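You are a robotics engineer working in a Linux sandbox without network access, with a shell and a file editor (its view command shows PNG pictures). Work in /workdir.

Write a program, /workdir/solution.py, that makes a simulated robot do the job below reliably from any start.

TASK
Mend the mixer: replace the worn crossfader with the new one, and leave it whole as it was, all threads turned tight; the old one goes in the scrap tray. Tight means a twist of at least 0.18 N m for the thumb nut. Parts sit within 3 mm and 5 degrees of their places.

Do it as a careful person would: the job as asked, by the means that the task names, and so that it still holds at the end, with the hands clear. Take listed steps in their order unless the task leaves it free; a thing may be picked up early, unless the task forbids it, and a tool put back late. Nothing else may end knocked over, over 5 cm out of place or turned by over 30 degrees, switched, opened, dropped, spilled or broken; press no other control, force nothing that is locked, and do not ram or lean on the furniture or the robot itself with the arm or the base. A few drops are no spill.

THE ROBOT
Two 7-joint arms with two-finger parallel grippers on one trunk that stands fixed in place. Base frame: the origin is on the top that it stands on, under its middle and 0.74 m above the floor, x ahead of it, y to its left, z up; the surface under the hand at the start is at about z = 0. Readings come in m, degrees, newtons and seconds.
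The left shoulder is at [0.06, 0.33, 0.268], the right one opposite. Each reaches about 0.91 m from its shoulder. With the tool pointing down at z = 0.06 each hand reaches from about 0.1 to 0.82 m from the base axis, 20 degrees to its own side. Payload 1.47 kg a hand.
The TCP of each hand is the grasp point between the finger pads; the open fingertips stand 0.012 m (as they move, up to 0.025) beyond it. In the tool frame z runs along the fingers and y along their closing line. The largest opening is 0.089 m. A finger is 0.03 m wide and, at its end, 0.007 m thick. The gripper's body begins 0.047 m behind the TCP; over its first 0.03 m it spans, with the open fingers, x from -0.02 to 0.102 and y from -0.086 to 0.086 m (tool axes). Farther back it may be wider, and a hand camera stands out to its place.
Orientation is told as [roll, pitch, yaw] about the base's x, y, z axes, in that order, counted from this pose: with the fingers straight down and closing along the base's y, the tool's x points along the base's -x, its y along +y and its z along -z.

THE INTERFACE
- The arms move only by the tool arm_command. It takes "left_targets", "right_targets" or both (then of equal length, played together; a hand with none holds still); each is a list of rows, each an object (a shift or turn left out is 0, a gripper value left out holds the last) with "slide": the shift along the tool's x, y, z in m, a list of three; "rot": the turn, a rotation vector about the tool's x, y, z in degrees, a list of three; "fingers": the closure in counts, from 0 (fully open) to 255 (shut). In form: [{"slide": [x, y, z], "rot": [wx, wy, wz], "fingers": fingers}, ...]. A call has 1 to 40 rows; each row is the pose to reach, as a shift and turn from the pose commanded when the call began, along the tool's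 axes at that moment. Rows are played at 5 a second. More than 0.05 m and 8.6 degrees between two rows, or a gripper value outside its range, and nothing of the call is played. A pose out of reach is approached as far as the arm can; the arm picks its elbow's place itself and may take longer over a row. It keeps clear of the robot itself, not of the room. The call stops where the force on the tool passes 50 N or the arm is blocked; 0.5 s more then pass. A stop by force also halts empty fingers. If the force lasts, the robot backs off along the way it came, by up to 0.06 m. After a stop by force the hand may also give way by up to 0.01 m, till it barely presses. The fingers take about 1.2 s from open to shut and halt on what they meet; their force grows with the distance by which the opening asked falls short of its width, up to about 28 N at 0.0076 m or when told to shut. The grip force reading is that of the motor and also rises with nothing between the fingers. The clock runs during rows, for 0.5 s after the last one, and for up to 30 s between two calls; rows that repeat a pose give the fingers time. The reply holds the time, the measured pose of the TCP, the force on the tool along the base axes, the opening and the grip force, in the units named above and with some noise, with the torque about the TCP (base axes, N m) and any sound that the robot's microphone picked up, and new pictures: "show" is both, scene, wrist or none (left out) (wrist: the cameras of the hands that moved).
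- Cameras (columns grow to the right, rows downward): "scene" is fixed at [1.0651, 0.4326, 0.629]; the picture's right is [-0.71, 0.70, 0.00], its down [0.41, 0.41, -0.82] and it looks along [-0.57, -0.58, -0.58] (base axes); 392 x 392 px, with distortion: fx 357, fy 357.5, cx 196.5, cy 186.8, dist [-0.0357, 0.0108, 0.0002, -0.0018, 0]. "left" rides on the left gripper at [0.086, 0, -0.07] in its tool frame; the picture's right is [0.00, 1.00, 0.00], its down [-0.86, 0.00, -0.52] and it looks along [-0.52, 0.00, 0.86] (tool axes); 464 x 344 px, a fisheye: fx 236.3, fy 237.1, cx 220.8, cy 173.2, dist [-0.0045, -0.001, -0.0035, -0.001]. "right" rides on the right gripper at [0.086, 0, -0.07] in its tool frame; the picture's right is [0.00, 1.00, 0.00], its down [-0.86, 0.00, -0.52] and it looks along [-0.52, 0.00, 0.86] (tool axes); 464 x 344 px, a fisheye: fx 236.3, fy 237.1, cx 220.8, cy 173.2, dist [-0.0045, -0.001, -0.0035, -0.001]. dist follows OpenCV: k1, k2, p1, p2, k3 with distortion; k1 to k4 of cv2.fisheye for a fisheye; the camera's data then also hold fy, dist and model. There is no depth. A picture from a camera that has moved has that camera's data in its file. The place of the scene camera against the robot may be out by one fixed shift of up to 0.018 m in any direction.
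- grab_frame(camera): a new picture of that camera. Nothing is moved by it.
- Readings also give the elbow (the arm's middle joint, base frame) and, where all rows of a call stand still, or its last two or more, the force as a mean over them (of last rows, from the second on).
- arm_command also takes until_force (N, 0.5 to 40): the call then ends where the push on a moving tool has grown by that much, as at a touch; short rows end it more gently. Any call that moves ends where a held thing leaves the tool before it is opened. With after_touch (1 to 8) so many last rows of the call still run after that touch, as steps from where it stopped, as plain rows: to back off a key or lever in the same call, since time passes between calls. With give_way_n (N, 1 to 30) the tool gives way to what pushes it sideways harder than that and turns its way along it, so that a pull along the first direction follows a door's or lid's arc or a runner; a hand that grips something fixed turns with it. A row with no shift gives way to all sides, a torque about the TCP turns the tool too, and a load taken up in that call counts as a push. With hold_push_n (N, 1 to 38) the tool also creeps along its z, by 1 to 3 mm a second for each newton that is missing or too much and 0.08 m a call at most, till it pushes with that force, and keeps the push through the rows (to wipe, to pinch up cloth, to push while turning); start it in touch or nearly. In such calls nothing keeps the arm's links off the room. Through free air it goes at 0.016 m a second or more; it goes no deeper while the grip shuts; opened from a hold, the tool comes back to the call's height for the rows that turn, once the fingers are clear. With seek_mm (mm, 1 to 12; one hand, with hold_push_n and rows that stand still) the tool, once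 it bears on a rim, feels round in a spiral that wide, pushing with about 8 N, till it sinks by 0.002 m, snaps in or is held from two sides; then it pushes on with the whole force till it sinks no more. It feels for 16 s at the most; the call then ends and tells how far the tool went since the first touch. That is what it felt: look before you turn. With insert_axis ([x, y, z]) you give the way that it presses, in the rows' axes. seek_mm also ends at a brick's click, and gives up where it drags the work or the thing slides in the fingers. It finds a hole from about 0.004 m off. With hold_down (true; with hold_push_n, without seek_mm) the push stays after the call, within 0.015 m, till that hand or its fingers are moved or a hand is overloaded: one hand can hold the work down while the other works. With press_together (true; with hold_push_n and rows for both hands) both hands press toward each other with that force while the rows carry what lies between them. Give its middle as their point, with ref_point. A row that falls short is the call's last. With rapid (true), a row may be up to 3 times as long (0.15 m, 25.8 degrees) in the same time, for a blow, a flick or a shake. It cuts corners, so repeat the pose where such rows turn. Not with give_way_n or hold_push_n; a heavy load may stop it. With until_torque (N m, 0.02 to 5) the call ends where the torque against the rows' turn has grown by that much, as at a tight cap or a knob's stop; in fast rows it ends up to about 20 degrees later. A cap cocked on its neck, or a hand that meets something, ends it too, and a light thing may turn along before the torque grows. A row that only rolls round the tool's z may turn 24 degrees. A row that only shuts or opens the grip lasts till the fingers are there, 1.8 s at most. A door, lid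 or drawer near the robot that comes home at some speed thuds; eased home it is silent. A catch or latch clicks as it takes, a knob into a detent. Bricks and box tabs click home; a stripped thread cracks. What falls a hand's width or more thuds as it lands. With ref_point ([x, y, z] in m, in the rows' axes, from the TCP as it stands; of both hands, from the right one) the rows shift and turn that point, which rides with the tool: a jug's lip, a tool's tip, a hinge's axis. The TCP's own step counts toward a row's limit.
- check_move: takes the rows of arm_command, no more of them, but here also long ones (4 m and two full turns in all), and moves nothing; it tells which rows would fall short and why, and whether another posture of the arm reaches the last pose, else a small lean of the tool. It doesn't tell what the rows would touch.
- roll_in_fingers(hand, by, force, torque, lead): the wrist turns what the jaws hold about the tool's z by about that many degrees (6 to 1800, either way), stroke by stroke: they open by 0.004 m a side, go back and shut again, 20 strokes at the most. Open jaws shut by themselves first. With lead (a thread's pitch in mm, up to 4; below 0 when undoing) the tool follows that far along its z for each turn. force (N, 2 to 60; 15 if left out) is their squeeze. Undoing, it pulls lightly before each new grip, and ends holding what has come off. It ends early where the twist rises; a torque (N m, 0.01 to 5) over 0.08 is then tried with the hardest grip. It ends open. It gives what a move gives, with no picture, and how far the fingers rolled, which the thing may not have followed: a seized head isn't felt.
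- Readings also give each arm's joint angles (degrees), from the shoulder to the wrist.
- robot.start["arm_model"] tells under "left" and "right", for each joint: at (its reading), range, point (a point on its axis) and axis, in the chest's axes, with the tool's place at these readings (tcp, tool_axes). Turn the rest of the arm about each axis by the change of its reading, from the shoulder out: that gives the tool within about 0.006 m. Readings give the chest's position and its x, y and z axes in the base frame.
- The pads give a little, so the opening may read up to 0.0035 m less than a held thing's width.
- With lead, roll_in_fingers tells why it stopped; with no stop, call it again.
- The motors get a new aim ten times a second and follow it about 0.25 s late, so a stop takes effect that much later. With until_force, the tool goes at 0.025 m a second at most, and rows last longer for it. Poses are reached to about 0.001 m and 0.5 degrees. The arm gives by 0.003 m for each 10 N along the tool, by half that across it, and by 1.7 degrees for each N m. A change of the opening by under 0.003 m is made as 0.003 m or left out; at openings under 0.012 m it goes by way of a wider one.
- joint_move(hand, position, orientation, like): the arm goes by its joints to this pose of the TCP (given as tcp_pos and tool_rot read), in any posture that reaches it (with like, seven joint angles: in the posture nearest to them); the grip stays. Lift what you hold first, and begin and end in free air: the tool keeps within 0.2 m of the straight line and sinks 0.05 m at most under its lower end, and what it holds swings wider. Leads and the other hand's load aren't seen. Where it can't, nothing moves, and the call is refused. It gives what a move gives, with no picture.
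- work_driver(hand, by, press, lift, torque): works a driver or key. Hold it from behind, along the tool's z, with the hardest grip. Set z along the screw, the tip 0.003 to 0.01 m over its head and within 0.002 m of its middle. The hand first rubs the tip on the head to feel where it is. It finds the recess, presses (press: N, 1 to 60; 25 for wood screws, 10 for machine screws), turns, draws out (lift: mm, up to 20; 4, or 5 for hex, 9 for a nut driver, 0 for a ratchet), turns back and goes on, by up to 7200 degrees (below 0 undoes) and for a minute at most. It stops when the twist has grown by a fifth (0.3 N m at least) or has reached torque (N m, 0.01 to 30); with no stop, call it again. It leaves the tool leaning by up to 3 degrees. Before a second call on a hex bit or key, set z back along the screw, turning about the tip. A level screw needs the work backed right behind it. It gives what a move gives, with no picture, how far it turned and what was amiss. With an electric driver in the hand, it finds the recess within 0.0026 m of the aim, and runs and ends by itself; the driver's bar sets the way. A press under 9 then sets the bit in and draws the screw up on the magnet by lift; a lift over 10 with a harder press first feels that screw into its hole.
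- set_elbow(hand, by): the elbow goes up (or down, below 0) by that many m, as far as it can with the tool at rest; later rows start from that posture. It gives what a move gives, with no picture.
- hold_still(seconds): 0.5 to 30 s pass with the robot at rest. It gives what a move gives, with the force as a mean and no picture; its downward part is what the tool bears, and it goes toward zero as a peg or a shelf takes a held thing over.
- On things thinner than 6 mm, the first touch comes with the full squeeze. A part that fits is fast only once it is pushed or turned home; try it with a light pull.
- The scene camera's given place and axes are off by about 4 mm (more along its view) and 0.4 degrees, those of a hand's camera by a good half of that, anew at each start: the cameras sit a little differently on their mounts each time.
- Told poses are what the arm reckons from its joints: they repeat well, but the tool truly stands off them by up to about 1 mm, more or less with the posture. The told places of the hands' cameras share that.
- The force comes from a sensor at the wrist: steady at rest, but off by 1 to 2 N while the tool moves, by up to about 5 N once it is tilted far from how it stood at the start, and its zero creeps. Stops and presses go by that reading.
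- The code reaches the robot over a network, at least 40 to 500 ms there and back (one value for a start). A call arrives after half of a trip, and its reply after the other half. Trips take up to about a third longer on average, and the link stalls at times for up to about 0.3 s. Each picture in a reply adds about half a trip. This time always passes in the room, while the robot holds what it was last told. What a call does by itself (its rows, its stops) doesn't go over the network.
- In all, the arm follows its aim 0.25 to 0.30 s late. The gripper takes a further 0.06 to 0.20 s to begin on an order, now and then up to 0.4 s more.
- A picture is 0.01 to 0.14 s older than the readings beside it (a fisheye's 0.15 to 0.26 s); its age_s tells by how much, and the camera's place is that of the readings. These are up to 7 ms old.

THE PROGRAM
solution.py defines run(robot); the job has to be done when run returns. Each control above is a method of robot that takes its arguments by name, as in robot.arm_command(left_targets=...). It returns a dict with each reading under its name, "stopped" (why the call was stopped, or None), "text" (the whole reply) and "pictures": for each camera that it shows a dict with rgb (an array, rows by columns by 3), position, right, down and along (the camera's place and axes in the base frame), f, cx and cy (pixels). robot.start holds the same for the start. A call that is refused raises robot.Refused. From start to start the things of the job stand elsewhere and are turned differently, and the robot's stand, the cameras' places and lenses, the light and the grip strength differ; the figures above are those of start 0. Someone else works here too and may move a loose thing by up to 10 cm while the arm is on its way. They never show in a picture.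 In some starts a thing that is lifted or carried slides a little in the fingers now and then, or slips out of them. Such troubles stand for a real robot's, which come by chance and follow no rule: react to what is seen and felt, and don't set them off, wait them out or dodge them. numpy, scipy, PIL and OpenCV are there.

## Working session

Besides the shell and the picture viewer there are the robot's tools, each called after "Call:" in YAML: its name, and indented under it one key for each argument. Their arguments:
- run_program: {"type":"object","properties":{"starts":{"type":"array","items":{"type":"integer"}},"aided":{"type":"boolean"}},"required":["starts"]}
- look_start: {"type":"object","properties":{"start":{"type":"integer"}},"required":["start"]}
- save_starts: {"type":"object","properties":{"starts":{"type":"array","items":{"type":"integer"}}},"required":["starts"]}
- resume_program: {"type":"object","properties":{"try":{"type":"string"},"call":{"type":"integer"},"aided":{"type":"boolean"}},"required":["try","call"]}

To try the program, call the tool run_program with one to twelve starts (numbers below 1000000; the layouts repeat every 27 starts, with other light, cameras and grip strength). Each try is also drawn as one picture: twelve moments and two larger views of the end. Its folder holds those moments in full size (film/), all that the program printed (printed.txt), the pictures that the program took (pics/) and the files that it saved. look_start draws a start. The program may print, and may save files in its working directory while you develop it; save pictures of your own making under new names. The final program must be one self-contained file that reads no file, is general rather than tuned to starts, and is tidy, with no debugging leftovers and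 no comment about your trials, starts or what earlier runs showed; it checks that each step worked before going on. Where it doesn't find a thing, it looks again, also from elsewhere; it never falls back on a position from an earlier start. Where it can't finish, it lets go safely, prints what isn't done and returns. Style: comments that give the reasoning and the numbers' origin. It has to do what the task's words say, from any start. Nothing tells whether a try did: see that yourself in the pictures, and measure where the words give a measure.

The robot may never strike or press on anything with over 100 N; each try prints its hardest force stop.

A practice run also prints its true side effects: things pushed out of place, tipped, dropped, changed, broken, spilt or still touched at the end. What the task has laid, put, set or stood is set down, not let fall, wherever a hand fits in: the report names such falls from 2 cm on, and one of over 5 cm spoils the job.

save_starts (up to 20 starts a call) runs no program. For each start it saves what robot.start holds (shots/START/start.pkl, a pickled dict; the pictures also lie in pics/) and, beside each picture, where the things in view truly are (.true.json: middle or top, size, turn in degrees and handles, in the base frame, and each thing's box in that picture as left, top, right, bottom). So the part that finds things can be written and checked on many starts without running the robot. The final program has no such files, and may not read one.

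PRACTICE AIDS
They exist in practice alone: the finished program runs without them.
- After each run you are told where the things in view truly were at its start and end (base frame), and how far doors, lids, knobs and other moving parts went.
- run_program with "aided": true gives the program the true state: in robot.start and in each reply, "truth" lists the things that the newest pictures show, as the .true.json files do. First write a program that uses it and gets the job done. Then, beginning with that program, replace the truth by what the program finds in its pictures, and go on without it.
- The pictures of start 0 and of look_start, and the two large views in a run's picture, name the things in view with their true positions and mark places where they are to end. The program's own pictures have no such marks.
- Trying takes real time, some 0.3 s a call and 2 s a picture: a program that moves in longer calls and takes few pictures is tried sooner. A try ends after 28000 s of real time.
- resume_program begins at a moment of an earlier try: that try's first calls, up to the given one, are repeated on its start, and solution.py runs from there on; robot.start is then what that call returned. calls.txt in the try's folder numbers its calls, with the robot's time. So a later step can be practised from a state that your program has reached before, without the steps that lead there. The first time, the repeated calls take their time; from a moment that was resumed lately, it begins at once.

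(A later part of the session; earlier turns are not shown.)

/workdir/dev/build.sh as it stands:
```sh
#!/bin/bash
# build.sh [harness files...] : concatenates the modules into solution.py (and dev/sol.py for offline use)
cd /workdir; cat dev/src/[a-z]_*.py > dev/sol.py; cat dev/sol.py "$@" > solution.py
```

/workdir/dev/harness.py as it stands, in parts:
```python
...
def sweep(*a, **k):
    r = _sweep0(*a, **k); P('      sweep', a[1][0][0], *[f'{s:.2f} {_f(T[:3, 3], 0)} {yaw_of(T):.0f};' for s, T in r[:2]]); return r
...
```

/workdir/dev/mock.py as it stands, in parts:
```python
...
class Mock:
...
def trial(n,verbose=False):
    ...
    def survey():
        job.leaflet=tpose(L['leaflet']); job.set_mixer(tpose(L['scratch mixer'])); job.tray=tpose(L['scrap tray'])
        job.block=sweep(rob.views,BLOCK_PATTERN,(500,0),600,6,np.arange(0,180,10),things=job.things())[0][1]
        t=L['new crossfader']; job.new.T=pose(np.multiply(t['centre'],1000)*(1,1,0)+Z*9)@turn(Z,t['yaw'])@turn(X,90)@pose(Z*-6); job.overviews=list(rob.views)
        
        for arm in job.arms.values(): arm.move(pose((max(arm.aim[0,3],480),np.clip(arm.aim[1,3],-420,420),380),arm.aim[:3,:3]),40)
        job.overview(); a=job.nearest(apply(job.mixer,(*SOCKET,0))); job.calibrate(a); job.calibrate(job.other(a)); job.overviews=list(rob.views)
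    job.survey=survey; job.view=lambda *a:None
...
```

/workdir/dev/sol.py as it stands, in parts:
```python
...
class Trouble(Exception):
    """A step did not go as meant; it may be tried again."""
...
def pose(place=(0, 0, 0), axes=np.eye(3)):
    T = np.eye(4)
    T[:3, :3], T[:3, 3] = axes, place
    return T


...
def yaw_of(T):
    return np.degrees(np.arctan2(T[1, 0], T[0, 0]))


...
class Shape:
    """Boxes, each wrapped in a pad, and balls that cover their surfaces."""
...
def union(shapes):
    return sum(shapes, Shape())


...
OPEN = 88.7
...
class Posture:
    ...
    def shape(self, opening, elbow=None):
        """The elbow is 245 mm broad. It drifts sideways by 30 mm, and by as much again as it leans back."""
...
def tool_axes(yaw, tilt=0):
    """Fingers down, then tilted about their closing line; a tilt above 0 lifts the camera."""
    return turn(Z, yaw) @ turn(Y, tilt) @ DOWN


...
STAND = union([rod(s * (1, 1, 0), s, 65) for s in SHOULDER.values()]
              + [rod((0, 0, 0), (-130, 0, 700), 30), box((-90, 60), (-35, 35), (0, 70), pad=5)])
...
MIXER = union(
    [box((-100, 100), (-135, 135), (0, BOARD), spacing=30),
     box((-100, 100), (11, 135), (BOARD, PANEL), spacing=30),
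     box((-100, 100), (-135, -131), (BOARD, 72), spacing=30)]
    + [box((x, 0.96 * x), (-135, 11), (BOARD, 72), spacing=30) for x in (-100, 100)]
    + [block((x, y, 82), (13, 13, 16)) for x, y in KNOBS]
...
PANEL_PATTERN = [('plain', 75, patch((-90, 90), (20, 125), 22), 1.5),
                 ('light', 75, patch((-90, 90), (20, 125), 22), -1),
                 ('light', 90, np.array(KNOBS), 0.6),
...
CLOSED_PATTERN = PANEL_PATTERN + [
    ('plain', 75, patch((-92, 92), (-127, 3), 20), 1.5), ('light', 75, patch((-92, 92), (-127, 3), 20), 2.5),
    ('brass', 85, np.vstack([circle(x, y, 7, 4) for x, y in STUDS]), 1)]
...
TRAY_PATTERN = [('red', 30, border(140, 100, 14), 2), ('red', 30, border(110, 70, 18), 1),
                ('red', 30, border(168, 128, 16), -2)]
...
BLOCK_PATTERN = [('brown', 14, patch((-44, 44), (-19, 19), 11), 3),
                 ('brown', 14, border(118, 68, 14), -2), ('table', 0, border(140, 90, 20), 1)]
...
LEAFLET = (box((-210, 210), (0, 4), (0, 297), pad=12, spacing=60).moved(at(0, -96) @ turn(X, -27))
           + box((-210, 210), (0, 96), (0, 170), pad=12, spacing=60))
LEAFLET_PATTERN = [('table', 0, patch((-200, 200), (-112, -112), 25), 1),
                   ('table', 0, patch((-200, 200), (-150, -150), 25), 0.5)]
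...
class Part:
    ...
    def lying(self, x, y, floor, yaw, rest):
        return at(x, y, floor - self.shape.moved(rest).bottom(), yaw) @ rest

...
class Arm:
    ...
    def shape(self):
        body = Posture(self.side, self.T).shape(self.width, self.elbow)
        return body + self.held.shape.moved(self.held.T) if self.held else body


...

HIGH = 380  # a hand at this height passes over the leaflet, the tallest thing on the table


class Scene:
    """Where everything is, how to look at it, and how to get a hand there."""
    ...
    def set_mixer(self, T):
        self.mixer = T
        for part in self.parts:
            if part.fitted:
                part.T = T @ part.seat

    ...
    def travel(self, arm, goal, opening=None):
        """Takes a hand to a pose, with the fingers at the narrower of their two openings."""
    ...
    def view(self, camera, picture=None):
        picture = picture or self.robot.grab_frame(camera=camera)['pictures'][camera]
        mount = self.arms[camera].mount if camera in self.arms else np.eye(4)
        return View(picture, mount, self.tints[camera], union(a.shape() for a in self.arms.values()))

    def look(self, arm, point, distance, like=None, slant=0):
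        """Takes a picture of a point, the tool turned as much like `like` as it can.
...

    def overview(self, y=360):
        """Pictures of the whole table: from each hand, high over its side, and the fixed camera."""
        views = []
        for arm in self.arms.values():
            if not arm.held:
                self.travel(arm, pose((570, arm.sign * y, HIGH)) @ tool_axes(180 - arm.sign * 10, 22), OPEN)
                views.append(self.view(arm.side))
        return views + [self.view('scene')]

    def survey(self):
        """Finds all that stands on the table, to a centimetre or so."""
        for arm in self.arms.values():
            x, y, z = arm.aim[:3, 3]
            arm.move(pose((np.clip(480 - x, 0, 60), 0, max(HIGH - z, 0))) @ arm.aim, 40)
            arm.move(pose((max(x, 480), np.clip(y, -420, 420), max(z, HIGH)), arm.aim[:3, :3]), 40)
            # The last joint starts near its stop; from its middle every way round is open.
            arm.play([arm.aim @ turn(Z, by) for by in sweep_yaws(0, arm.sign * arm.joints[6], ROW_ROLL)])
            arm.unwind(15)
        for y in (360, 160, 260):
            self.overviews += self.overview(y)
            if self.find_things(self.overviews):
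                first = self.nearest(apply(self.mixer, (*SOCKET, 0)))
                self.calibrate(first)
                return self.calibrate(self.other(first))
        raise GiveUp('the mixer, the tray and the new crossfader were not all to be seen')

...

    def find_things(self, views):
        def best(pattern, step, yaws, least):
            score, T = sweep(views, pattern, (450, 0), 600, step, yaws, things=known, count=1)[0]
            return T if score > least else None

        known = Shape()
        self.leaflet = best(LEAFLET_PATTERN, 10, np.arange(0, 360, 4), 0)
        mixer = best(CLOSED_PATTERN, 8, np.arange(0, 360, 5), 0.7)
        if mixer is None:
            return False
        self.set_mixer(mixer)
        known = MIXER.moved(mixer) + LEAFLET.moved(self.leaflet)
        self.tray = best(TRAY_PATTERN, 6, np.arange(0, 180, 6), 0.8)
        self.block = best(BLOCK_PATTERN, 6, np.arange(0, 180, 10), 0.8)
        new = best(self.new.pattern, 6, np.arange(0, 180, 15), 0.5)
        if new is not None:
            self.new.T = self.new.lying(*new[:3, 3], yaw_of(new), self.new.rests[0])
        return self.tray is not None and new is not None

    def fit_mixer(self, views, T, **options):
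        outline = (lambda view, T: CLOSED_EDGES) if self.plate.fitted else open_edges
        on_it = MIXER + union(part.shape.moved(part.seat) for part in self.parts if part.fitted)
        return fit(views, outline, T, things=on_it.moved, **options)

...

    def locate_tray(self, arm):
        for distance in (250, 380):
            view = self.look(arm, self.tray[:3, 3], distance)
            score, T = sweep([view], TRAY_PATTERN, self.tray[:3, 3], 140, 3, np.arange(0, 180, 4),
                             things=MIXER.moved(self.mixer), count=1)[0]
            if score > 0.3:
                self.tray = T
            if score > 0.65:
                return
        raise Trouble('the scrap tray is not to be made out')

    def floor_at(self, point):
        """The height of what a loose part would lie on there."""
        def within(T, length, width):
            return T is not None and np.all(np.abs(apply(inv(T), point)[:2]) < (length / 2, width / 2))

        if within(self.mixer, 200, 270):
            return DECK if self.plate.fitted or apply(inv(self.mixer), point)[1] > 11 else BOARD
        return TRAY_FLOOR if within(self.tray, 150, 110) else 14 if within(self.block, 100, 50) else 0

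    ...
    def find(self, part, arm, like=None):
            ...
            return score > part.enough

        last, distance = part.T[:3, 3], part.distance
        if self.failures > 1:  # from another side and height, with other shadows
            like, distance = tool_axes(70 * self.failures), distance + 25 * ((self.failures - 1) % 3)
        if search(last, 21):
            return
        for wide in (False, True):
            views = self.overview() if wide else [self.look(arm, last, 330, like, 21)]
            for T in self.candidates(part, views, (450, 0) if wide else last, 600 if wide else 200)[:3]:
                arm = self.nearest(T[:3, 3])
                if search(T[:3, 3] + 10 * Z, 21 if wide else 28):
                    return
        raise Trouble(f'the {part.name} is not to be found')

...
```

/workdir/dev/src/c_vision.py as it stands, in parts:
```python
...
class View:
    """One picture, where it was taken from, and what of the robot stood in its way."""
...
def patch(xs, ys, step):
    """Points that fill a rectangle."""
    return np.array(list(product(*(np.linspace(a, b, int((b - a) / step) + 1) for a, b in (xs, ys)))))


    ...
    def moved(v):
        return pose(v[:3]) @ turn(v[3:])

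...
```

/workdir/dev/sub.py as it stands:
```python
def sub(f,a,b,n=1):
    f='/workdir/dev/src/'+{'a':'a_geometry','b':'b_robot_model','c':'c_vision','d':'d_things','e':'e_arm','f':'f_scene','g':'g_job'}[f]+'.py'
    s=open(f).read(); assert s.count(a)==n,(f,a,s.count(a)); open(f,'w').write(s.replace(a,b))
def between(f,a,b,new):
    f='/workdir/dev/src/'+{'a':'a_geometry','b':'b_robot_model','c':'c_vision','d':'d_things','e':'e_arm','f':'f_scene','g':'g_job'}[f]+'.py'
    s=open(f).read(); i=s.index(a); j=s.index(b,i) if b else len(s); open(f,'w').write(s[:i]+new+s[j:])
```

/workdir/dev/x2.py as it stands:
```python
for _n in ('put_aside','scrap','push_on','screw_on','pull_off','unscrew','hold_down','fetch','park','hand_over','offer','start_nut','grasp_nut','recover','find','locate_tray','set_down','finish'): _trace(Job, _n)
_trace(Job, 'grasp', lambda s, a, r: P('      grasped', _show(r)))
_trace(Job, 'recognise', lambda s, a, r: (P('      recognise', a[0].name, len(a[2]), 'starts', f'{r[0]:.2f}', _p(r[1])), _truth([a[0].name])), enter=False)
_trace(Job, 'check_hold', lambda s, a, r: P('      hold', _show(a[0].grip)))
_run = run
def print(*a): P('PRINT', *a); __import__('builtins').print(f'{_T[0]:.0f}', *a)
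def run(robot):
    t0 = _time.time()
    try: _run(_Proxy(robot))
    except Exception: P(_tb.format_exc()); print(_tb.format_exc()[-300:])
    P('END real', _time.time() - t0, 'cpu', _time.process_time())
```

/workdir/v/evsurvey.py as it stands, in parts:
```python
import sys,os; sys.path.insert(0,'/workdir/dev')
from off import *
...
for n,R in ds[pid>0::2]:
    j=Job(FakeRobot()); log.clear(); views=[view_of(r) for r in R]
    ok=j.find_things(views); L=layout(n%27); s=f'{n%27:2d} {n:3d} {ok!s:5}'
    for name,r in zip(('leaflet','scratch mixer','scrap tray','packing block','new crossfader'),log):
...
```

View /workdir/v/a.png

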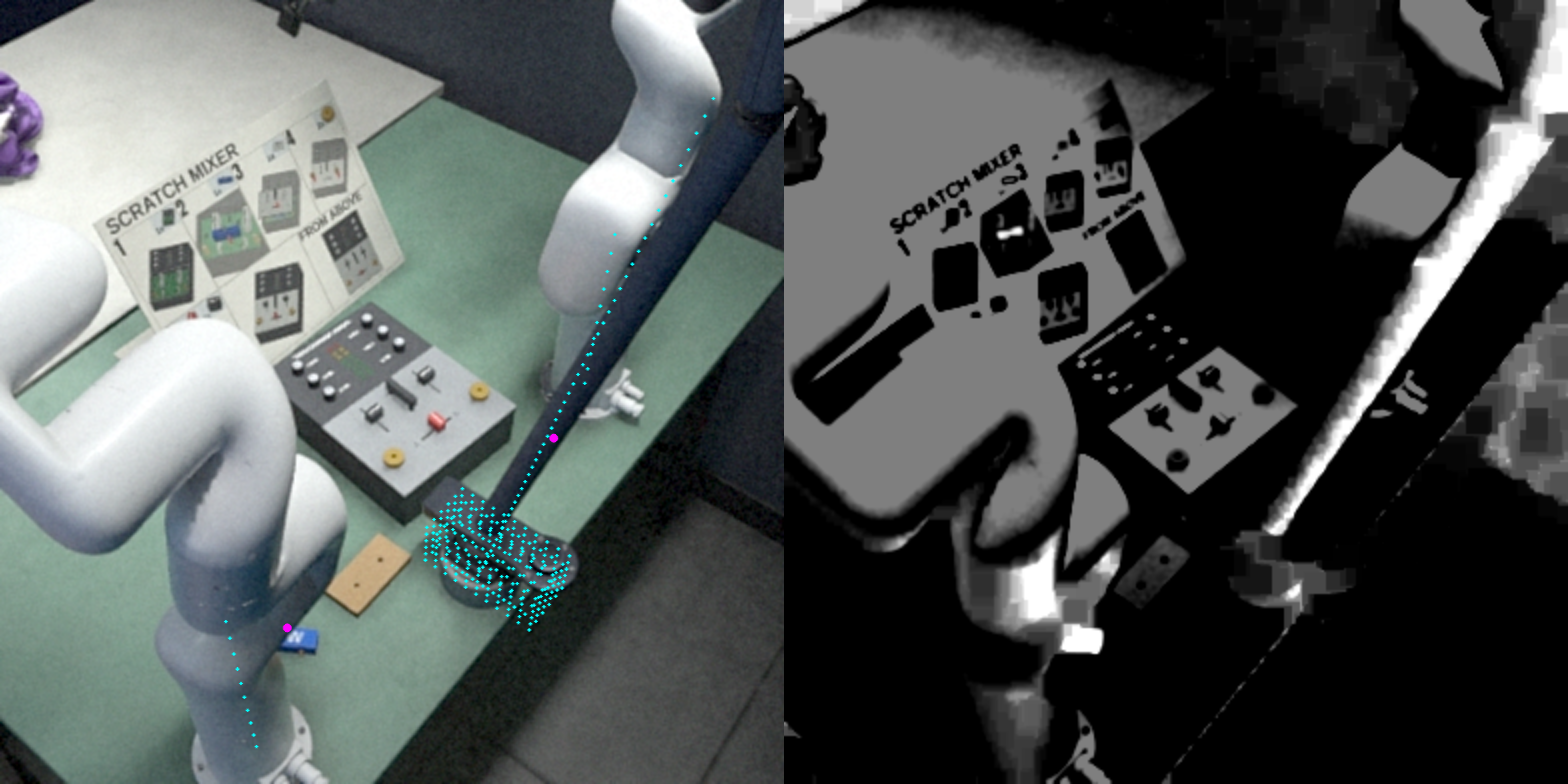

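```bash
cd /workdir; cat > /tmp/e1.py <<'EOF'
import sys; sys.path.insert(0,'/workdir/dev')
from sub import *
sub('d', "('light', 75, patch((-90, 90), (20, 125), 22), -1),", "('light', 75, patch((-90, 90), (20, 125), 22), -2.5),")
sub('f', "        return View(picture, mount, self.tints[camera], union(a.shape() for a in self.arms.values()))",
 "        body = STAND + union(arm.shape() for arm in self.arms.values())\n        return View(picture, mount, self.tints[camera], body)")
sub('f', "the tallest thing on the table\n", """the tallest thing on the table
# Where a hand looks over the table from: x, y to its own side, and the tool's tilt.
OUTLOOKS = (570, 360, 22), (450, 220, 0), (570, 160, 22)
""")
between('f', "    def overview(self, y=360):", "    def survey(self):", '''    def overview(self, outlook):
        """Pictures of the whole table: from each hand, high over its side, and the fixed camera."""
        x, y, tilt = OUTLOOKS[outlook % len(OUTLOOKS)]
        views = []
        for arm in self.arms.values():
            if not arm.held:
                self.travel(arm, pose((x, arm.sign * y, HIGH)) @ tool_axes(180 - arm.sign * 10, tilt), OPEN)
                views.append(self.view(arm.side))
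        return views + [self.view('scene')]

''')
sub('f', """        for y in (360, 160, 260):
            self.overviews += self.overview(y)
            if self.find_things(self.overviews):
""", """        for outlook, least in enumerate((1.9, 1.9, 1)):  # a clear sight scores 0.5 to 1 a view
            self.overviews += self.overview(outlook)
            if self.find_things(self.overviews, least):
""")
between('f', "    def find_things(self, views):", "    def fit_mixer(", '''    def find_things(self, views, least):
        """Tells whether all that the job needs was found with at least that score."""
        def best(pattern, step, yaws, least=least):
            score, T = sweep(views, pattern, (450, 0), 600, step, yaws, things=known, count=1)[0]
            return T if score > least else None

        known = Shape()
        self.leaflet = best(LEAFLET_PATTERN, 10, np.arange(0, 360, 4), 0)
        mixer = best(CLOSED_PATTERN, 8, np.arange(0, 360, 5))
        if mixer is None:
            return False
        self.set_mixer(mixer)
        known = MIXER.moved(mixer) + LEAFLET.moved(self.leaflet)
        self.tray = best(TRAY_PATTERN, 6, np.arange(0, 180, 6))
        self.block = best(BLOCK_PATTERN, 6, np.arange(0, 180, 10), 0.8)
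        new = best(self.new.pattern, 6, np.arange(0, 180, 15))
        if new is not None:
            self.new.T = self.new.lying(*new[:3, 3], yaw_of(new), self.new.rests[0])
        return self.tray is not None and new is not None

''')
sub('f', "views = self.overview() if wide", "views = self.overview(self.failures) if wide")
EOF
python3 /tmp/e1.py; dev/build.sh dev/harness.py dev/x2.py; sed -i 's/ok=j.find_things(views)/ok=j.find_things(views,1)/; s/views=\[view_of(r) for r in R\]/views=[view_of(r) for r in R]; [setattr(v,"screen",v.screen+STAND) for v in views]/' v/evsurvey.py;  sed -i 's/job.overview();/job.overview(0); job.overview(1); job.overview(2);/' dev/mock.py; OMP_NUM_THREADS=1 timeout 280 python3 v/evsurvey.py | sort -n | cut -c1-13,37-
```

```text
 0  54 True  |  mixer 2.47/1.04 e4 | p tray 3.19/1.58 e3 |  block 3.66/1.90 e3 | sfader 4.32/0.75 e12
 2  29 True  |  mixer 2.43/0.90 e6 | p tray 4.41/1.61 e4 |  block 5.10/2.43 e4 | sfader 5.36/2.78 e2
 3  30 True    mixer 2.96/1.26 e3 | p tray 4.78/1.72 e4 |  block 5.18/2.39 e-1 | sfader 3.20/1.83 e7
 4  31 True  |  mixer 2.59/1.11 e8 | p tray 3.79/1.84 e6 |  block 4.34/2.07 e-1 | sfader 4.71/2.44 e6
 4  85 True    mixer 2.90/1.00 e0 | p tray 4.24/2.09 e3 |  block 5.25/2.65 e-1 | sfader 5.20/2.73 e3
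 5  32 True    mixer 2.45/1.17 e11 | p tray 4.29/1.85 e2 |  block 5.59/2.63 e-1 | sfader 5.03/2.68 e4
 6  60 True  |  mixer 2.27/1.12 e5 | p tray 3.92/1.65 e1 |  block 4.27/1.91 e-1 | sfader 3.75/2.10 e9
 7  61 True    mixer 2.57/0.96 e6 | p tray 3.30/1.09 e10 |  block 3.95/1.96 e-1 | sfader 4.76/2.86 e5
 7  88 True    mixer 2.72/0.93 e6 | p tray 2.97/0.85 e8 |  block 3.76/1.75 e-1 | sfader 4.61/2.47 e6
 8  62 True    mixer 2.44/1.12 e3 | p tray 3.91/1.45 e10 |  block 4.77/2.33 e-1 | sfader 5.08/2.55 e6
 9  63 True  |  mixer 2.73/1.12 e3 | p tray 3.93/1.87 e4 |  block 4.03/1.92 e4 | sfader 4.28/2.01 e6
10  37 True    mixer 2.65/1.18 e4 | p tray 3.58/1.51 e8 |  block 4.07/1.93 e-1 | sfader 2.95/1.57 e8
10  91 True    mixer 2.16/1.01 e4 | p tray 2.79/1.13 e3 |  block 3.02/1.60 e-1 | sfader 2.12/0.97 e8
12  39 True  ! |  mixer 2.48/1.32 e6 | p tray 4.28/2.48 e2 |  block 4.91/2.78 e6 | sfader 2.59/1.26 e20
13  67 True    mixer 2.43/1.06 e2 | p tray 3.56/1.38 e4 |  block 4.02/1.91 e-1 | sfader 3.24/2.02 e10
14  68 True  |  mixer 2.57/1.08 e9 | p tray 3.89/0.92 e5 |  block 4.43/1.97 e-1 | sfader 4.32/2.55 e1
15  69 True    mixer 2.98/1.05 e4 | p tray 4.66/2.14 e12 |  block 5.00/2.48 e6 | sfader 4.38/2.06 e7
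15  96 True    mixer 2.75/1.20 e4 | p tray 4.43/1.77 e6 |  block 5.43/2.80 e4 | sfader 3.63/1.98 e13
16  70 True    mixer 2.80/1.04 e2 | p tray 4.35/1.48 e4 |  block 4.41/1.91 e4 | sfader 4.64/2.66 e8
16  97 True    mixer 2.98/0.90 e2 | p tray 4.97/2.05 e4 |  block 5.17/2.38 e4 | sfader 4.68/2.33 e3
17  44 False ! |  mixer 2.00/1.53 e4 | p tray 0.00/0.00 e854!! |  block 1.29/1.08 e287!! | sfader 0.50/0.49 e-1
18  45 True    mixer 2.77/1.24 e6 | p tray 4.14/1.86 e17 |  block 4.69/2.52 e-1 | sfader 5.77/2.85 e6
18  72 True    mixer 2.26/1.07 e7 | p tray 4.62/1.97 e11 |  block 4.32/2.18 e-1 | sfader 4.40/2.46 e8
19  73 True    mixer 2.84/0.95 e7 | p tray 4.35/2.05 e16 |  block 5.02/2.12 e-1 | sfader 4.47/2.48 e12
19 100 True  |  mixer 2.73/1.00 e9 | p tray 3.92/1.60 e4 |  block 4.27/1.86 e-1 | sfader 3.70/1.92 e13
20  47 True  |  mixer 2.74/1.00 e6 | p tray 5.02/2.20 e4 |  block 5.25/2.70 e-1 | sfader 5.19/2.71 e7
20  74 True  |  mixer 2.24/1.13 e6 | p tray 3.63/1.46 e4 |  block 4.84/2.77 e-1 | sfader 3.90/1.91 e7
20 101 True  |  mixer 2.71/1.03 e5 | p tray 4.35/1.93 e7 |  block 4.82/2.49 e-1 | sfader 4.46/2.51 e2
21  75 True  |  mixer 2.71/1.32 e5 | p tray 3.90/1.30 e14 |  block 4.26/2.15 e15 | sfader 3.64/1.59 e5
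22  76 True  |  mixer 2.98/1.19 e4 | p tray 4.75/1.88 e6 |  block 5.29/2.65 e-1 | sfader 3.63/1.84 e8
22 103 True    mixer 2.97/1.29 e4 | p tray 4.32/1.53 e8 |  block 4.98/2.29 e-1 | sfader 4.56/2.08 e8
23  50 True    mixer 2.47/1.12 e5 | p tray 5.27/2.06 e4 |  block 5.22/2.31 e-1 | sfader 4.43/2.62 e8
24  51 True    mixer 2.44/0.94 e1 | p tray 3.99/1.30 e16 |  block 5.51/2.51 e6 | sfader 5.63/2.96 e9
25  52 True    mixer 2.12/1.02 e3 | p tray 4.06/1.65 e3 |  block 2.46/1.38 e2 | sfader 2.81/1.22 e6
25 106 False |  mixer 1.39/1.02 e5 | p tray 0.77/0.45 e14 |  block 1.77/1.31 e16 | sfader 0.66/0.43 e36!!
26  80 True    mixer 2.80/1.06 e3 | p tray 4.84/1.31 e7 |  block 5.49/2.63 e-1 | sfader 4.81/2.20 e6
```

```bash
cd /workdir; cat > /tmp/e1.py <<'EOF'
import sys; sys.path.insert(0,'/workdir/dev')
from sub import *
sub('f', "enumerate((1.9, 1.9, 1))", "enumerate((1.9, 1.9, 1.3))")
between('f', "    def locate_tray(self, arm):", "    def floor_at(", '''    def locate_tray(self, arm):
        """Looks where the tray was last, then from higher up, then over the whole table."""
        def found(views, radius):
            score, T = sweep(views, TRAY_PATTERN, self.tray[:3, 3], radius, max(3, radius / 100),
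                             np.arange(0, 180, 4), things=known, count=1)[0]
            if score > 0.3:
                self.tray = T
            return score > 0.65

        known = MIXER.moved(self.mixer) + LEAFLET.moved(self.leaflet)
        like = tool_axes(70 * self.failures) if self.failures > 1 else None
        if not any(found([self.look(arm, self.tray[:3, 3], far, like)], 140) for far in (250, 380)):
            found(self.overview(self.failures), 600)
            raise Trouble('the scrap tray is not to be made out')

''')
EOF
python3 /tmp/e1.py; dev/build.sh dev/harness.py dev/x2.py; OMP_NUM_THREADS=1 timeout 500 python3 dev/mock.py 25 2 7 10 2>&1 | cut -c1-130
```

```text
2 ok 814s cpu 27 | h65(-40,-120) L|h35(-28,55) L|L|<270> L|<270> L|L|h20(-85,25) L|Re L @459,-210,90|L|<270> L|<270> L|L|L|L
25 ok 1155s cpu 39 | h20(85,25) L|h50(-40,-120) R|h65(85,25) L|<270> L|<150> R-8|L|h20(28,25) R|L-32x L8e R @319,139,130|L|<270> L
10 ok 1061s cpu 37 | h20(28,25) R|R|h35(28,55) R|<270> R|<120> R24|R|h20(28,25) R|R8e Le R @530,279,239|R|<270> R|<120> R24|R|R|R
7 ok 1137s cpu 29 | h20(0,25) L|h35(-85,55) L|h35(0,55) L|<110> L24|<270> L|L|h20(0,25) L Re @459,-209,89|R8e L @459,-280,89|L|<11
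```

Call:
run_program:
  starts: [105,83,106,44,79,110,115,118,112,127,128,108]
  aided: true

```text
start 105: the program ran to its end; ended at 1210 s after 566 calls; force stops 0; side effects: none; picture: runs/030_start105/film.png
truly, at the start (base frame, m): scratch mixer middle [0.649, 0.151, 0.045], turned 37.0 degrees; fader plate middle [0.686, 0.101, 0.085], turned 37.0 degrees; new crossfader middle [0.687, -0.096, 0.009], turned 106.0 degrees; thumb nut middle [0.643, 0.032, 0.082], turned 37.0 degrees; thumb nut middle [0.765, 0.122, 0.082], turned 37.0 degrees; channel fader cap middle [0.628, 0.103, 0.086], turned 37.0 degrees; channel fader cap middle [0.701, 0.157, 0.086], turned 37.0 degrees; crossfader cap middle [0.703, 0.079, 0.086], turned 37.0 degrees; scrap top [0.536, -0.124, 0.004], turned 2.0 degrees; leaflet middle [0.297, 0.014, 0.133], turned 84.0 degrees; scrap tray middle [0.536, -0.124, 0.015], turned 2.0 degrees; packing block middle [0.7, -0.19, 0.007], turned 90.0 degrees
truly, at the end (base frame, m): scratch mixer middle [0.649, 0.154, 0.045], turned 37.0 degrees; fader plate middle [0.686, 0.104, 0.085], turned 37.0 degrees; new crossfader middle [0.703, 0.082, 0.063], turned 37.0 degrees; thumb nut middle [0.644, 0.034, 0.082], turned 44.0 degrees; thumb nut middle [0.765, 0.126, 0.082], turned -100.0 degrees; channel fader cap middle [0.628, 0.105, 0.086], turned 37.0 degrees; channel fader cap middle [0.701, 0.161, 0.086], turned 37.0 degrees; crossfader cap middle [0.703, 0.082, 0.086], turned 38.0 degrees; worn crossfader middle [0.538, -0.123, 0.028], turned 0.0 degrees; scrap top [0.536, -0.124, 0.004], turned 2.0 degrees
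748 Trying again: the fader plate slipped from the fingers
1205 The crossfader is replaced.

start 83: the program ran to its end; ended at 1059 s after 508 calls; force stops 0; side effects: none; picture: runs/030_start83/film.png
truly, at the start (base frame, m): scratch mixer middle [0.574, 0.269, 0.045], turned 59.0 degrees; fader plate middle [0.627, 0.237, 0.085], turned 59.0 degrees; new crossfader middle [0.745, -0.188, 0.009], turned -63.0 degrees; thumb nut middle [0.614, 0.157, 0.082], turned 59.0 degrees; thumb nut middle [0.692, 0.287, 0.082], turned 59.0 degrees; channel fader cap middle [0.573, 0.216, 0.086], turned 59.0 degrees; channel fader cap middle [0.62, 0.295, 0.086], turned 59.0 degrees; crossfader cap middle [0.652, 0.223, 0.086], turned 59.0 degrees; scrap top [0.565, -0.05, 0.004], turned 70.0 degrees; leaflet middle [0.284, 0.155, 0.133], turned 89.0 degrees; scrap tray middle [0.565, -0.05, 0.015], turned 70.0 degrees; packing block middle [0.7, -0.09, 0.007], turned 90.0 degrees
truly, at the end (base frame, m): scratch mixer middle [0.573, 0.27, 0.045], turned 59.0 degrees; fader plate middle [0.626, 0.239, 0.085], turned 59.0 degrees; new crossfader middle [0.651, 0.224, 0.063], turned 59.0 degrees; thumb nut middle [0.614, 0.157, 0.082], turned 47.0 degrees; thumb nut middle [0.691, 0.288, 0.082], turned 55.0 degrees; channel fader cap middle [0.572, 0.217, 0.086], turned 60.0 degrees; channel fader cap middle [0.619, 0.296, 0.086], turned 60.0 degrees; crossfader cap middle [0.651, 0.224, 0.086], turned 59.0 degrees; worn crossfader middle [0.566, -0.05, 0.028], turned 68.0 degrees; scrap top [0.565, -0.05, 0.004], turned 70.0 degrees
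1053 The crossfader is replaced.

start 106: the program ran to its end; ended at 1428 s after 652 calls; force stops 0; side effects: none; picture: runs/030_start106/film.png
truly, at the start (base frame, m): scratch mixer middle [0.231, -0.105, 0.045], turned -97.0 degrees; fader plate middle [0.169, -0.098, 0.085], turned -97.0 degrees; new crossfader middle [0.123, 0.211, 0.009], turned 34.0 degrees; thumb nut middle [0.149, -0.018, 0.082], turned -97.0 degrees; thumb nut middle [0.13, -0.169, 0.082], turned -97.0 degrees; channel fader cap middle [0.211, -0.056, 0.086], turned -97.0 degrees; channel fader cap middle [0.199, -0.148, 0.086], turned -97.0 degrees; crossfader cap middle [0.141, -0.094, 0.086], turned -97.0 degrees; worn crossfader middle [0.141, -0.094, 0.063], turned -97.0 degrees; scrap top [0.25, 0.11, 0.004], turned -90.0 degrees; leaflet middle [0.515, -0.169, 0.133], turned -91.0 degrees
truly, at the end (base frame, m): scratch mixer middle [0.23, -0.105, 0.045], turned -97.0 degrees; fader plate middle [0.169, -0.096, 0.085], turned -97.0 degrees; new crossfader middle [0.141, -0.093, 0.063], turned -97.0 degrees; thumb nut middle [0.149, -0.018, 0.082], turned -109.0 degrees; thumb nut middle [0.13, -0.168, 0.082], turned -4.0 degrees; channel fader cap middle [0.211, -0.056, 0.086], turned -97.0 degrees; channel fader cap middle [0.199, -0.147, 0.086], turned -97.0 degrees; crossfader cap middle [0.141, -0.093, 0.086], turned -97.0 degrees; worn crossfader middle [0.252, 0.115, 0.028], turned -88.0 degrees; scrap top [0.25, 0.11, 0.004], turned -90.0 degrees; leaflet middle [0.515, -0.169, 0.133], turned -91.0 degrees
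764 Trying again: no hand can get at the new crossfader
768 Trying again: no hand can get at the new crossfader
1419 The crossfader is replaced.

start 44: the program ran to its end; ended at 70 s after 23 calls; force stops 0; side effects: none; picture: runs/030_start44/film.png
truly, at the start (base frame, m): scratch mixer middle [0.616, 0.195, 0.045], turned 133.0 degrees; fader plate middle [0.661, 0.237, 0.085], turned 133.0 degrees; thumb nut middle [0.735, 0.201, 0.082], turned 133.0 degrees; thumb nut middle [0.632, 0.313, 0.082], turned 133.0 degrees; channel fader cap middle [0.666, 0.179, 0.086], turned 133.0 degrees; channel fader cap middle [0.604, 0.246, 0.086], turned 133.0 degrees; crossfader cap middle [0.682, 0.256, 0.086], turned 133.0 degrees; scrap top [0.55, -0.11, 0.004], turned 90.0 degrees; leaflet middle [0.63, -0.144, 0.115], turned -59.0 degrees; scrap tray middle [0.55, -0.11, 0.015], turned 90.0 degrees
truly, at the end (base frame, m): scratch mixer middle [0.616, 0.195, 0.045], turned 133.0 degrees; fader plate middle [0.661, 0.237, 0.085], turned 133.0 degrees; thumb nut middle [0.735, 0.201, 0.082], turned 133.0 degrees; thumb nut middle [0.632, 0.313, 0.082], turned 133.0 degrees; channel fader cap middle [0.666, 0.179, 0.086], turned 133.0 degrees; channel fader cap middle [0.604, 0.246, 0.086], turned 133.0 degrees; crossfader cap middle [0.682, 0.256, 0.086], turned 133.0 degrees; leaflet middle [0.63, -0.144, 0.115], turned -59.0 degrees
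47 Stopped: the mixer, the tray and the new crossfader were not all to be seen. Not done: take off a crossfader cap; take off a channel fader cap; take off a channel fader cap; take off a thumb nut; take off a thumb nut; take off the plate; put the worn crossfader in the tray; fit the new crossfader; put the plate back; tighten a thumb nut; tighten a thumb nut; put a channel fader cap back; put a channel fader cap back; put a crossfader cap back

start 79: the program ran to its end; ended at 1532 s after 661 calls; force stops 0; side effects: none; picture: runs/030_start79/film.png
truly, at the start (base frame, m): scratch mixer middle [0.231, -0.105, 0.045], turned -97.0 degrees; fader plate middle [0.169, -0.098, 0.085], turned -97.0 degrees; new crossfader middle [0.123, 0.211, 0.009], turned 34.0 degrees; thumb nut middle [0.149, -0.018, 0.082], turned -97.0 degrees; thumb nut middle [0.13, -0.169, 0.082], turned -97.0 degrees; channel fader cap middle [0.211, -0.056, 0.086], turned -97.0 degrees; channel fader cap middle [0.199, -0.148, 0.086], turned -97.0 degrees; crossfader cap middle [0.141, -0.094, 0.086], turned -97.0 degrees; worn crossfader middle [0.141, -0.094, 0.063], turned -97.0 degrees; scrap top [0.25, 0.11, 0.004], turned -90.0 degrees; leaflet middle [0.515, -0.169, 0.133], turned -91.0 degrees; scrap tray middle [0.25, 0.11, 0.015], turned -90.0 degrees; packing block middle [0.1, 0.09, 0.007], turned -90.0 degrees
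truly, at the end (base frame, m): scratch mixer middle [0.231, -0.105, 0.045], turned -97.0 degrees; fader plate middle [0.169, -0.098, 0.085], turned -97.0 degrees; new crossfader middle [0.141, -0.094, 0.063], turned -97.0 degrees; thumb nut middle [0.149, -0.019, 0.082], turned -117.0 degrees; thumb nut middle [0.13, -0.17, 0.082], turned -143.0 degrees; channel fader cap middle [0.211, -0.057, 0.086], turned -97.0 degrees; channel fader cap middle [0.199, -0.148, 0.086], turned -97.0 degrees; crossfader cap middle [0.141, -0.095, 0.086], turned 83.0 degrees; worn crossfader middle [0.249, 0.114, 0.028], turned -88.0 degrees; scrap top [0.25, 0.11, 0.004], turned -90.0 degrees; leaflet middle [0.515, -0.169, 0.133], turned -91.0 degrees
1523 The crossfader is replaced.

start 110: the program ran to its end; ended at 1321 s after 594 calls; force stops 0; side effects: none; picture: runs/030_start110/film.png
truly, at the start (base frame, m): scratch mixer middle [0.574, 0.269, 0.045], turned 59.0 degrees; fader plate middle [0.627, 0.237, 0.085], turned 59.0 degrees; new crossfader middle [0.745, -0.188, 0.009], turned -63.0 degrees; thumb nut middle [0.614, 0.157, 0.082], turned 59.0 degrees; thumb nut middle [0.692, 0.287, 0.082], turned 59.0 degrees; channel fader cap middle [0.573, 0.216, 0.086], turned 59.0 degrees; channel fader cap middle [0.62, 0.295, 0.086], turned 59.0 degrees; crossfader cap middle [0.652, 0.223, 0.086], turned 59.0 degrees; scrap top [0.565, -0.05, 0.004], turned 70.0 degrees; leaflet middle [0.284, 0.155, 0.133], turned 89.0 degrees; scrap tray middle [0.565, -0.05, 0.015], turned 70.0 degrees; packing block middle [0.7, -0.09, 0.007], turned 90.0 degrees
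truly, at the end (base frame, m): scratch mixer middle [0.574, 0.27, 0.045], turned 60.0 degrees; fader plate middle [0.628, 0.24, 0.085], turned 60.0 degrees; new crossfader middle [0.652, 0.225, 0.063], turned 60.0 degrees; thumb nut middle [0.615, 0.158, 0.082], turned 154.0 degrees; thumb nut middle [0.692, 0.29, 0.082], turned 37.0 degrees; channel fader cap middle [0.573, 0.218, 0.086], turned 60.0 degrees; channel fader cap middle [0.62, 0.297, 0.086], turned 60.0 degrees; crossfader cap middle [0.652, 0.225, 0.086], turned 59.0 degrees; worn crossfader middle [0.564, -0.048, 0.028], turned 68.0 degrees; scrap top [0.565, -0.05, 0.004], turned 70.0 degrees
349 Trying again: the thumb nut slipped from the fingers
1316 The crossfader is replaced.

start 115: the program ran to its end; ended at 1424 s after 754 calls; force stops 0; side effects: none; picture: runs/030_start115/film.png
truly, at the start (base frame, m): scratch mixer middle [0.63, 0.02, 0.045], turned 131.0 degrees; fader plate middle [0.677, 0.06, 0.085], turned 131.0 degrees; new crossfader middle [0.62, -0.251, 0.009], turned 1.0 degrees; thumb nut middle [0.749, 0.022, 0.082], turned 131.0 degrees; thumb nut middle [0.65, 0.137, 0.082], turned 131.0 degrees; channel fader cap middle [0.679, 0.002, 0.086], turned 131.0 degrees; channel fader cap middle [0.619, 0.072, 0.086], turned 131.0 degrees; crossfader cap middle [0.698, 0.078, 0.086], turned 131.0 degrees; scrap top [0.55, -0.41, 0.004], turned 90.0 degrees; leaflet middle [0.293, -0.045, 0.133], turned 83.0 degrees; scrap tray middle [0.55, -0.41, 0.015], turned 90.0 degrees; packing block middle [0.7, -0.39, 0.007], turned 90.0 degrees
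truly, at the end (base frame, m): scratch mixer middle [0.629, 0.02, 0.045], turned 131.0 degrees; fader plate middle [0.676, 0.061, 0.085], turned 131.0 degrees; new crossfader middle [0.698, 0.079, 0.063], turned 131.0 degrees; thumb nut middle [0.749, 0.023, 0.082], turned 167.0 degrees; thumb nut middle [0.649, 0.138, 0.082], turned 157.0 degrees; channel fader cap middle [0.679, 0.002, 0.086], turned 131.0 degrees; channel fader cap middle [0.619, 0.072, 0.086], turned 131.0 degrees; crossfader cap middle [0.697, 0.079, 0.086], turned 131.0 degrees; worn crossfader middle [0.544, -0.414, 0.013], turned -92.0 degrees; scrap top [0.55, -0.41, 0.004], turned 90.0 degrees; scrap tray middle [0.55, -0.41, 0.015], turned 90.0 degrees; packing block middle [0.7, -0.39, 0.007], turned 90.0 degrees
864 Trying again: the fingers did not close on the fader plate
1417 The crossfader is replaced.

start 118: the program ran to its end; ended at 1468 s after 666 calls; force stops 0; side effects: none; picture: runs/030_start118/film.png
truly, at the start (base frame, m): scratch mixer middle [0.63, -0.087, 0.045], turned 75.0 degrees; fader plate middle [0.69, -0.104, 0.085], turned 75.0 degrees; new crossfader middle [0.78, -0.324, 0.009], turned -116.0 degrees; thumb nut middle [0.698, -0.185, 0.082], turned 75.0 degrees; thumb nut middle [0.739, -0.039, 0.082], turned 75.0 degrees; channel fader cap middle [0.643, -0.138, 0.086], turned 75.0 degrees; channel fader cap middle [0.667, -0.05, 0.086], turned 75.0 degrees; crossfader cap middle [0.717, -0.111, 0.086], turned 75.0 degrees; scrap top [0.55, -0.31, 0.004], turned 90.0 degrees; leaflet middle [0.3, -0.024, 0.133], turned 93.0 degrees; scrap tray middle [0.55, -0.31, 0.015], turned 90.0 degrees
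truly, at the end (base frame, m): scratch mixer middle [0.628, -0.083, 0.045], turned 76.0 degrees; fader plate middle [0.688, -0.098, 0.085], turned 76.0 degrees; new crossfader middle [0.716, -0.105, 0.063], turned -104.0 degrees; thumb nut middle [0.699, -0.179, 0.082], turned 90.0 degrees; thumb nut middle [0.736, -0.031, 0.082], turned 129.0 degrees; channel fader cap middle [0.642, -0.134, 0.086], turned 77.0 degrees; channel fader cap middle [0.664, -0.045, 0.086], turned 76.0 degrees; crossfader cap middle [0.715, -0.105, 0.086], turned 76.0 degrees; worn crossfader middle [0.549, -0.31, 0.028], turned 88.0 degrees; scrap top [0.55, -0.31, 0.004], turned 90.0 degrees; scrap tray middle [0.55, -0.31, 0.015], turned 90.0 degrees
351 Trying again: the thumb nut slipped from the fingers
795 Trying again: the new crossfader slipped from the fingers
1462 The crossfader is replaced.

start 112: the program ran to its end; ended at 1497 s after 772 calls; force stops 0; side effects: none; picture: runs/030_start112/film.png
truly, at the start (base frame, m): scratch mixer middle [0.658, 0.056, 0.045], turned 119.0 degrees; fader plate middle [0.712, 0.085, 0.085], turned 119.0 degrees; new crossfader middle [0.557, -0.147, 0.009], turned 18.0 degrees; thumb nut middle [0.775, 0.033, 0.082], turned 119.0 degrees; thumb nut middle [0.702, 0.166, 0.082], turned 119.0 degrees; channel fader cap middle [0.703, 0.028, 0.086], turned 119.0 degrees; channel fader cap middle [0.658, 0.108, 0.086], turned 119.0 degrees; crossfader cap middle [0.737, 0.099, 0.086], turned 119.0 degrees; scrap top [0.55, -0.31, 0.004], turned 90.0 degrees; leaflet middle [0.288, -0.024, 0.133], turned 83.0 degrees; scrap tray middle [0.55, -0.31, 0.015], turned 90.0 degrees
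truly, at the end (base frame, m): scratch mixer middle [0.656, 0.056, 0.045], turned 119.0 degrees; fader plate middle [0.71, 0.087, 0.085], turned 119.0 degrees; new crossfader middle [0.735, 0.1, 0.063], turned 119.0 degrees; thumb nut middle [0.774, 0.034, 0.082], turned -54.0 degrees; thumb nut middle [0.7, 0.167, 0.082], turned 130.0 degrees; channel fader cap middle [0.701, 0.029, 0.086], turned -61.0 degrees; channel fader cap middle [0.657, 0.109, 0.086], turned 119.0 degrees; crossfader cap middle [0.735, 0.1, 0.086], turned 119.0 degrees; worn crossfader middle [0.541, -0.312, 0.013], turned -93.0 degrees; scrap top [0.55, -0.31, 0.004], turned 90.0 degrees; scrap tray middle [0.55, -0.31, 0.015], turned 90.0 degrees
1491 The crossfader is replaced.

start 127: the program ran to its end; ended at 1537 s after 658 calls; force stops 0; side effects: none; picture: runs/030_start127/film.png
truly, at the start (base frame, m): scratch mixer middle [0.617, -0.022, 0.045], turned 134.0 degrees; fader plate middle [0.661, 0.021, 0.085], turned 134.0 degrees; new crossfader middle [0.715, -0.401, 0.009], turned -16.0 degrees; thumb nut middle [0.736, -0.013, 0.082], turned 134.0 degrees; thumb nut middle [0.63, 0.096, 0.082], turned 134.0 degrees; channel fader cap middle [0.668, -0.037, 0.086], turned 134.0 degrees; channel fader cap middle [0.604, 0.029, 0.086], turned 134.0 degrees; crossfader cap middle [0.681, 0.04, 0.086], turned 134.0 degrees; scrap top [0.55, -0.31, 0.004], turned 90.0 degrees; leaflet middle [0.284, -0.006, 0.133], turned 88.0 degrees; scrap tray middle [0.55, -0.31, 0.015], turned 90.0 degrees; packing block middle [0.7, -0.29, 0.007], turned 90.0 degrees
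truly, at the end (base frame, m): scratch mixer middle [0.617, -0.022, 0.045], turned 134.0 degrees; fader plate middle [0.661, 0.02, 0.085], turned 134.0 degrees; new crossfader middle [0.682, 0.04, 0.063], turned 134.0 degrees; thumb nut middle [0.736, -0.013, 0.082], turned -11.0 degrees; thumb nut middle [0.63, 0.096, 0.082], turned 114.0 degrees; channel fader cap middle [0.668, -0.037, 0.086], turned 134.0 degrees; channel fader cap middle [0.604, 0.029, 0.086], turned 134.0 degrees; crossfader cap middle [0.682, 0.04, 0.086], turned 134.0 degrees; worn crossfader middle [0.543, -0.311, 0.013], turned -93.0 degrees; scrap top [0.55, -0.31, 0.004], turned 90.0 degrees; scrap tray middle [0.55, -0.31, 0.015], turned 90.0 degrees
1532 The crossfader is replaced.

start 128: the program ran to its end; ended at 1215 s after 565 calls; force stops 0; side effects: none; picture: runs/030_start128/film.png
truly, at the start (base frame, m): scratch mixer middle [0.638, 0.173, 0.045], turned 38.0 degrees; fader plate middle [0.676, 0.124, 0.085], turned 38.0 degrees; new crossfader middle [0.59, -0.047, 0.009], turned 175.0 degrees; thumb nut middle [0.635, 0.054, 0.082], turned 38.0 degrees; thumb nut middle [0.755, 0.148, 0.082], turned 38.0 degrees; channel fader cap middle [0.618, 0.124, 0.086], turned 38.0 degrees; channel fader cap middle [0.69, 0.181, 0.086], turned 38.0 degrees; crossfader cap middle [0.694, 0.102, 0.086], turned 38.0 degrees; scrap top [0.55, -0.21, 0.004], turned 90.0 degrees; leaflet middle [0.283, 0.01, 0.133], turned 89.0 degrees; scrap tray middle [0.55, -0.21, 0.015], turned 90.0 degrees
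truly, at the end (base frame, m): scratch mixer middle [0.637, 0.173, 0.045], turned 38.0 degrees; fader plate middle [0.674, 0.125, 0.085], turned 38.0 degrees; new crossfader middle [0.692, 0.102, 0.063], turned -142.0 degrees; thumb nut middle [0.633, 0.054, 0.082], turned 19.0 degrees; thumb nut middle [0.753, 0.147, 0.082], turned 52.0 degrees; channel fader cap middle [0.616, 0.124, 0.086], turned 38.0 degrees; channel fader cap middle [0.689, 0.181, 0.086], turned 38.0 degrees; crossfader cap middle [0.692, 0.102, 0.086], turned 38.0 degrees; worn crossfader middle [0.538, -0.21, 0.013], turned -92.0 degrees; scrap top [0.55, -0.21, 0.004], turned 90.0 degrees
1210 The crossfader is replaced.

start 108: the program ran to its end; ended at 1241 s after 538 calls; force stops 0; side effects: none; picture: runs/030_start108/film.png
truly, at the start (base frame, m): scratch mixer middle [0.598, 0.094, 0.045], turned 144.0 degrees; fader plate middle [0.634, 0.144, 0.085], turned 144.0 degrees; new crossfader middle [0.584, -0.149, 0.009], turned -137.0 degrees; thumb nut middle [0.713, 0.124, 0.082], turned 144.0 degrees; thumb nut middle [0.59, 0.213, 0.082], turned 144.0 degrees; channel fader cap middle [0.65, 0.088, 0.086], turned 144.0 degrees; channel fader cap middle [0.576, 0.142, 0.086], turned 144.0 degrees; crossfader cap middle [0.651, 0.167, 0.086], turned 144.0 degrees; scrap top [0.55, -0.31, 0.004], turned 90.0 degrees; leaflet middle [0.294, -0.051, 0.133], turned 83.0 degrees; scrap tray middle [0.55, -0.31, 0.015], turned 90.0 degrees; packing block middle [0.7, -0.29, 0.007], turned 90.0 degrees
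truly, at the end (base frame, m): scratch mixer middle [0.598, 0.094, 0.045], turned 144.0 degrees; fader plate middle [0.635, 0.143, 0.085], turned 144.0 degrees; new crossfader middle [0.651, 0.167, 0.063], turned 144.0 degrees; thumb nut middle [0.714, 0.124, 0.082], turned 134.0 degrees; thumb nut middle [0.59, 0.213, 0.082], turned 125.0 degrees; channel fader cap middle [0.651, 0.088, 0.086], turned 144.0 degrees; channel fader cap middle [0.576, 0.142, 0.086], turned 145.0 degrees; crossfader cap middle [0.651, 0.167, 0.086], turned 144.0 degrees; worn crossfader middle [0.542, -0.312, 0.013], turned -89.0 degrees; scrap top [0.55, -0.31, 0.004], turned 90.0 degrees; scrap tray middle [0.55, -0.31, 0.015], turned 90.0 degrees
846 Trying again: the fingers did not close on the fader plate
1235 The crossfader is replaced.
```

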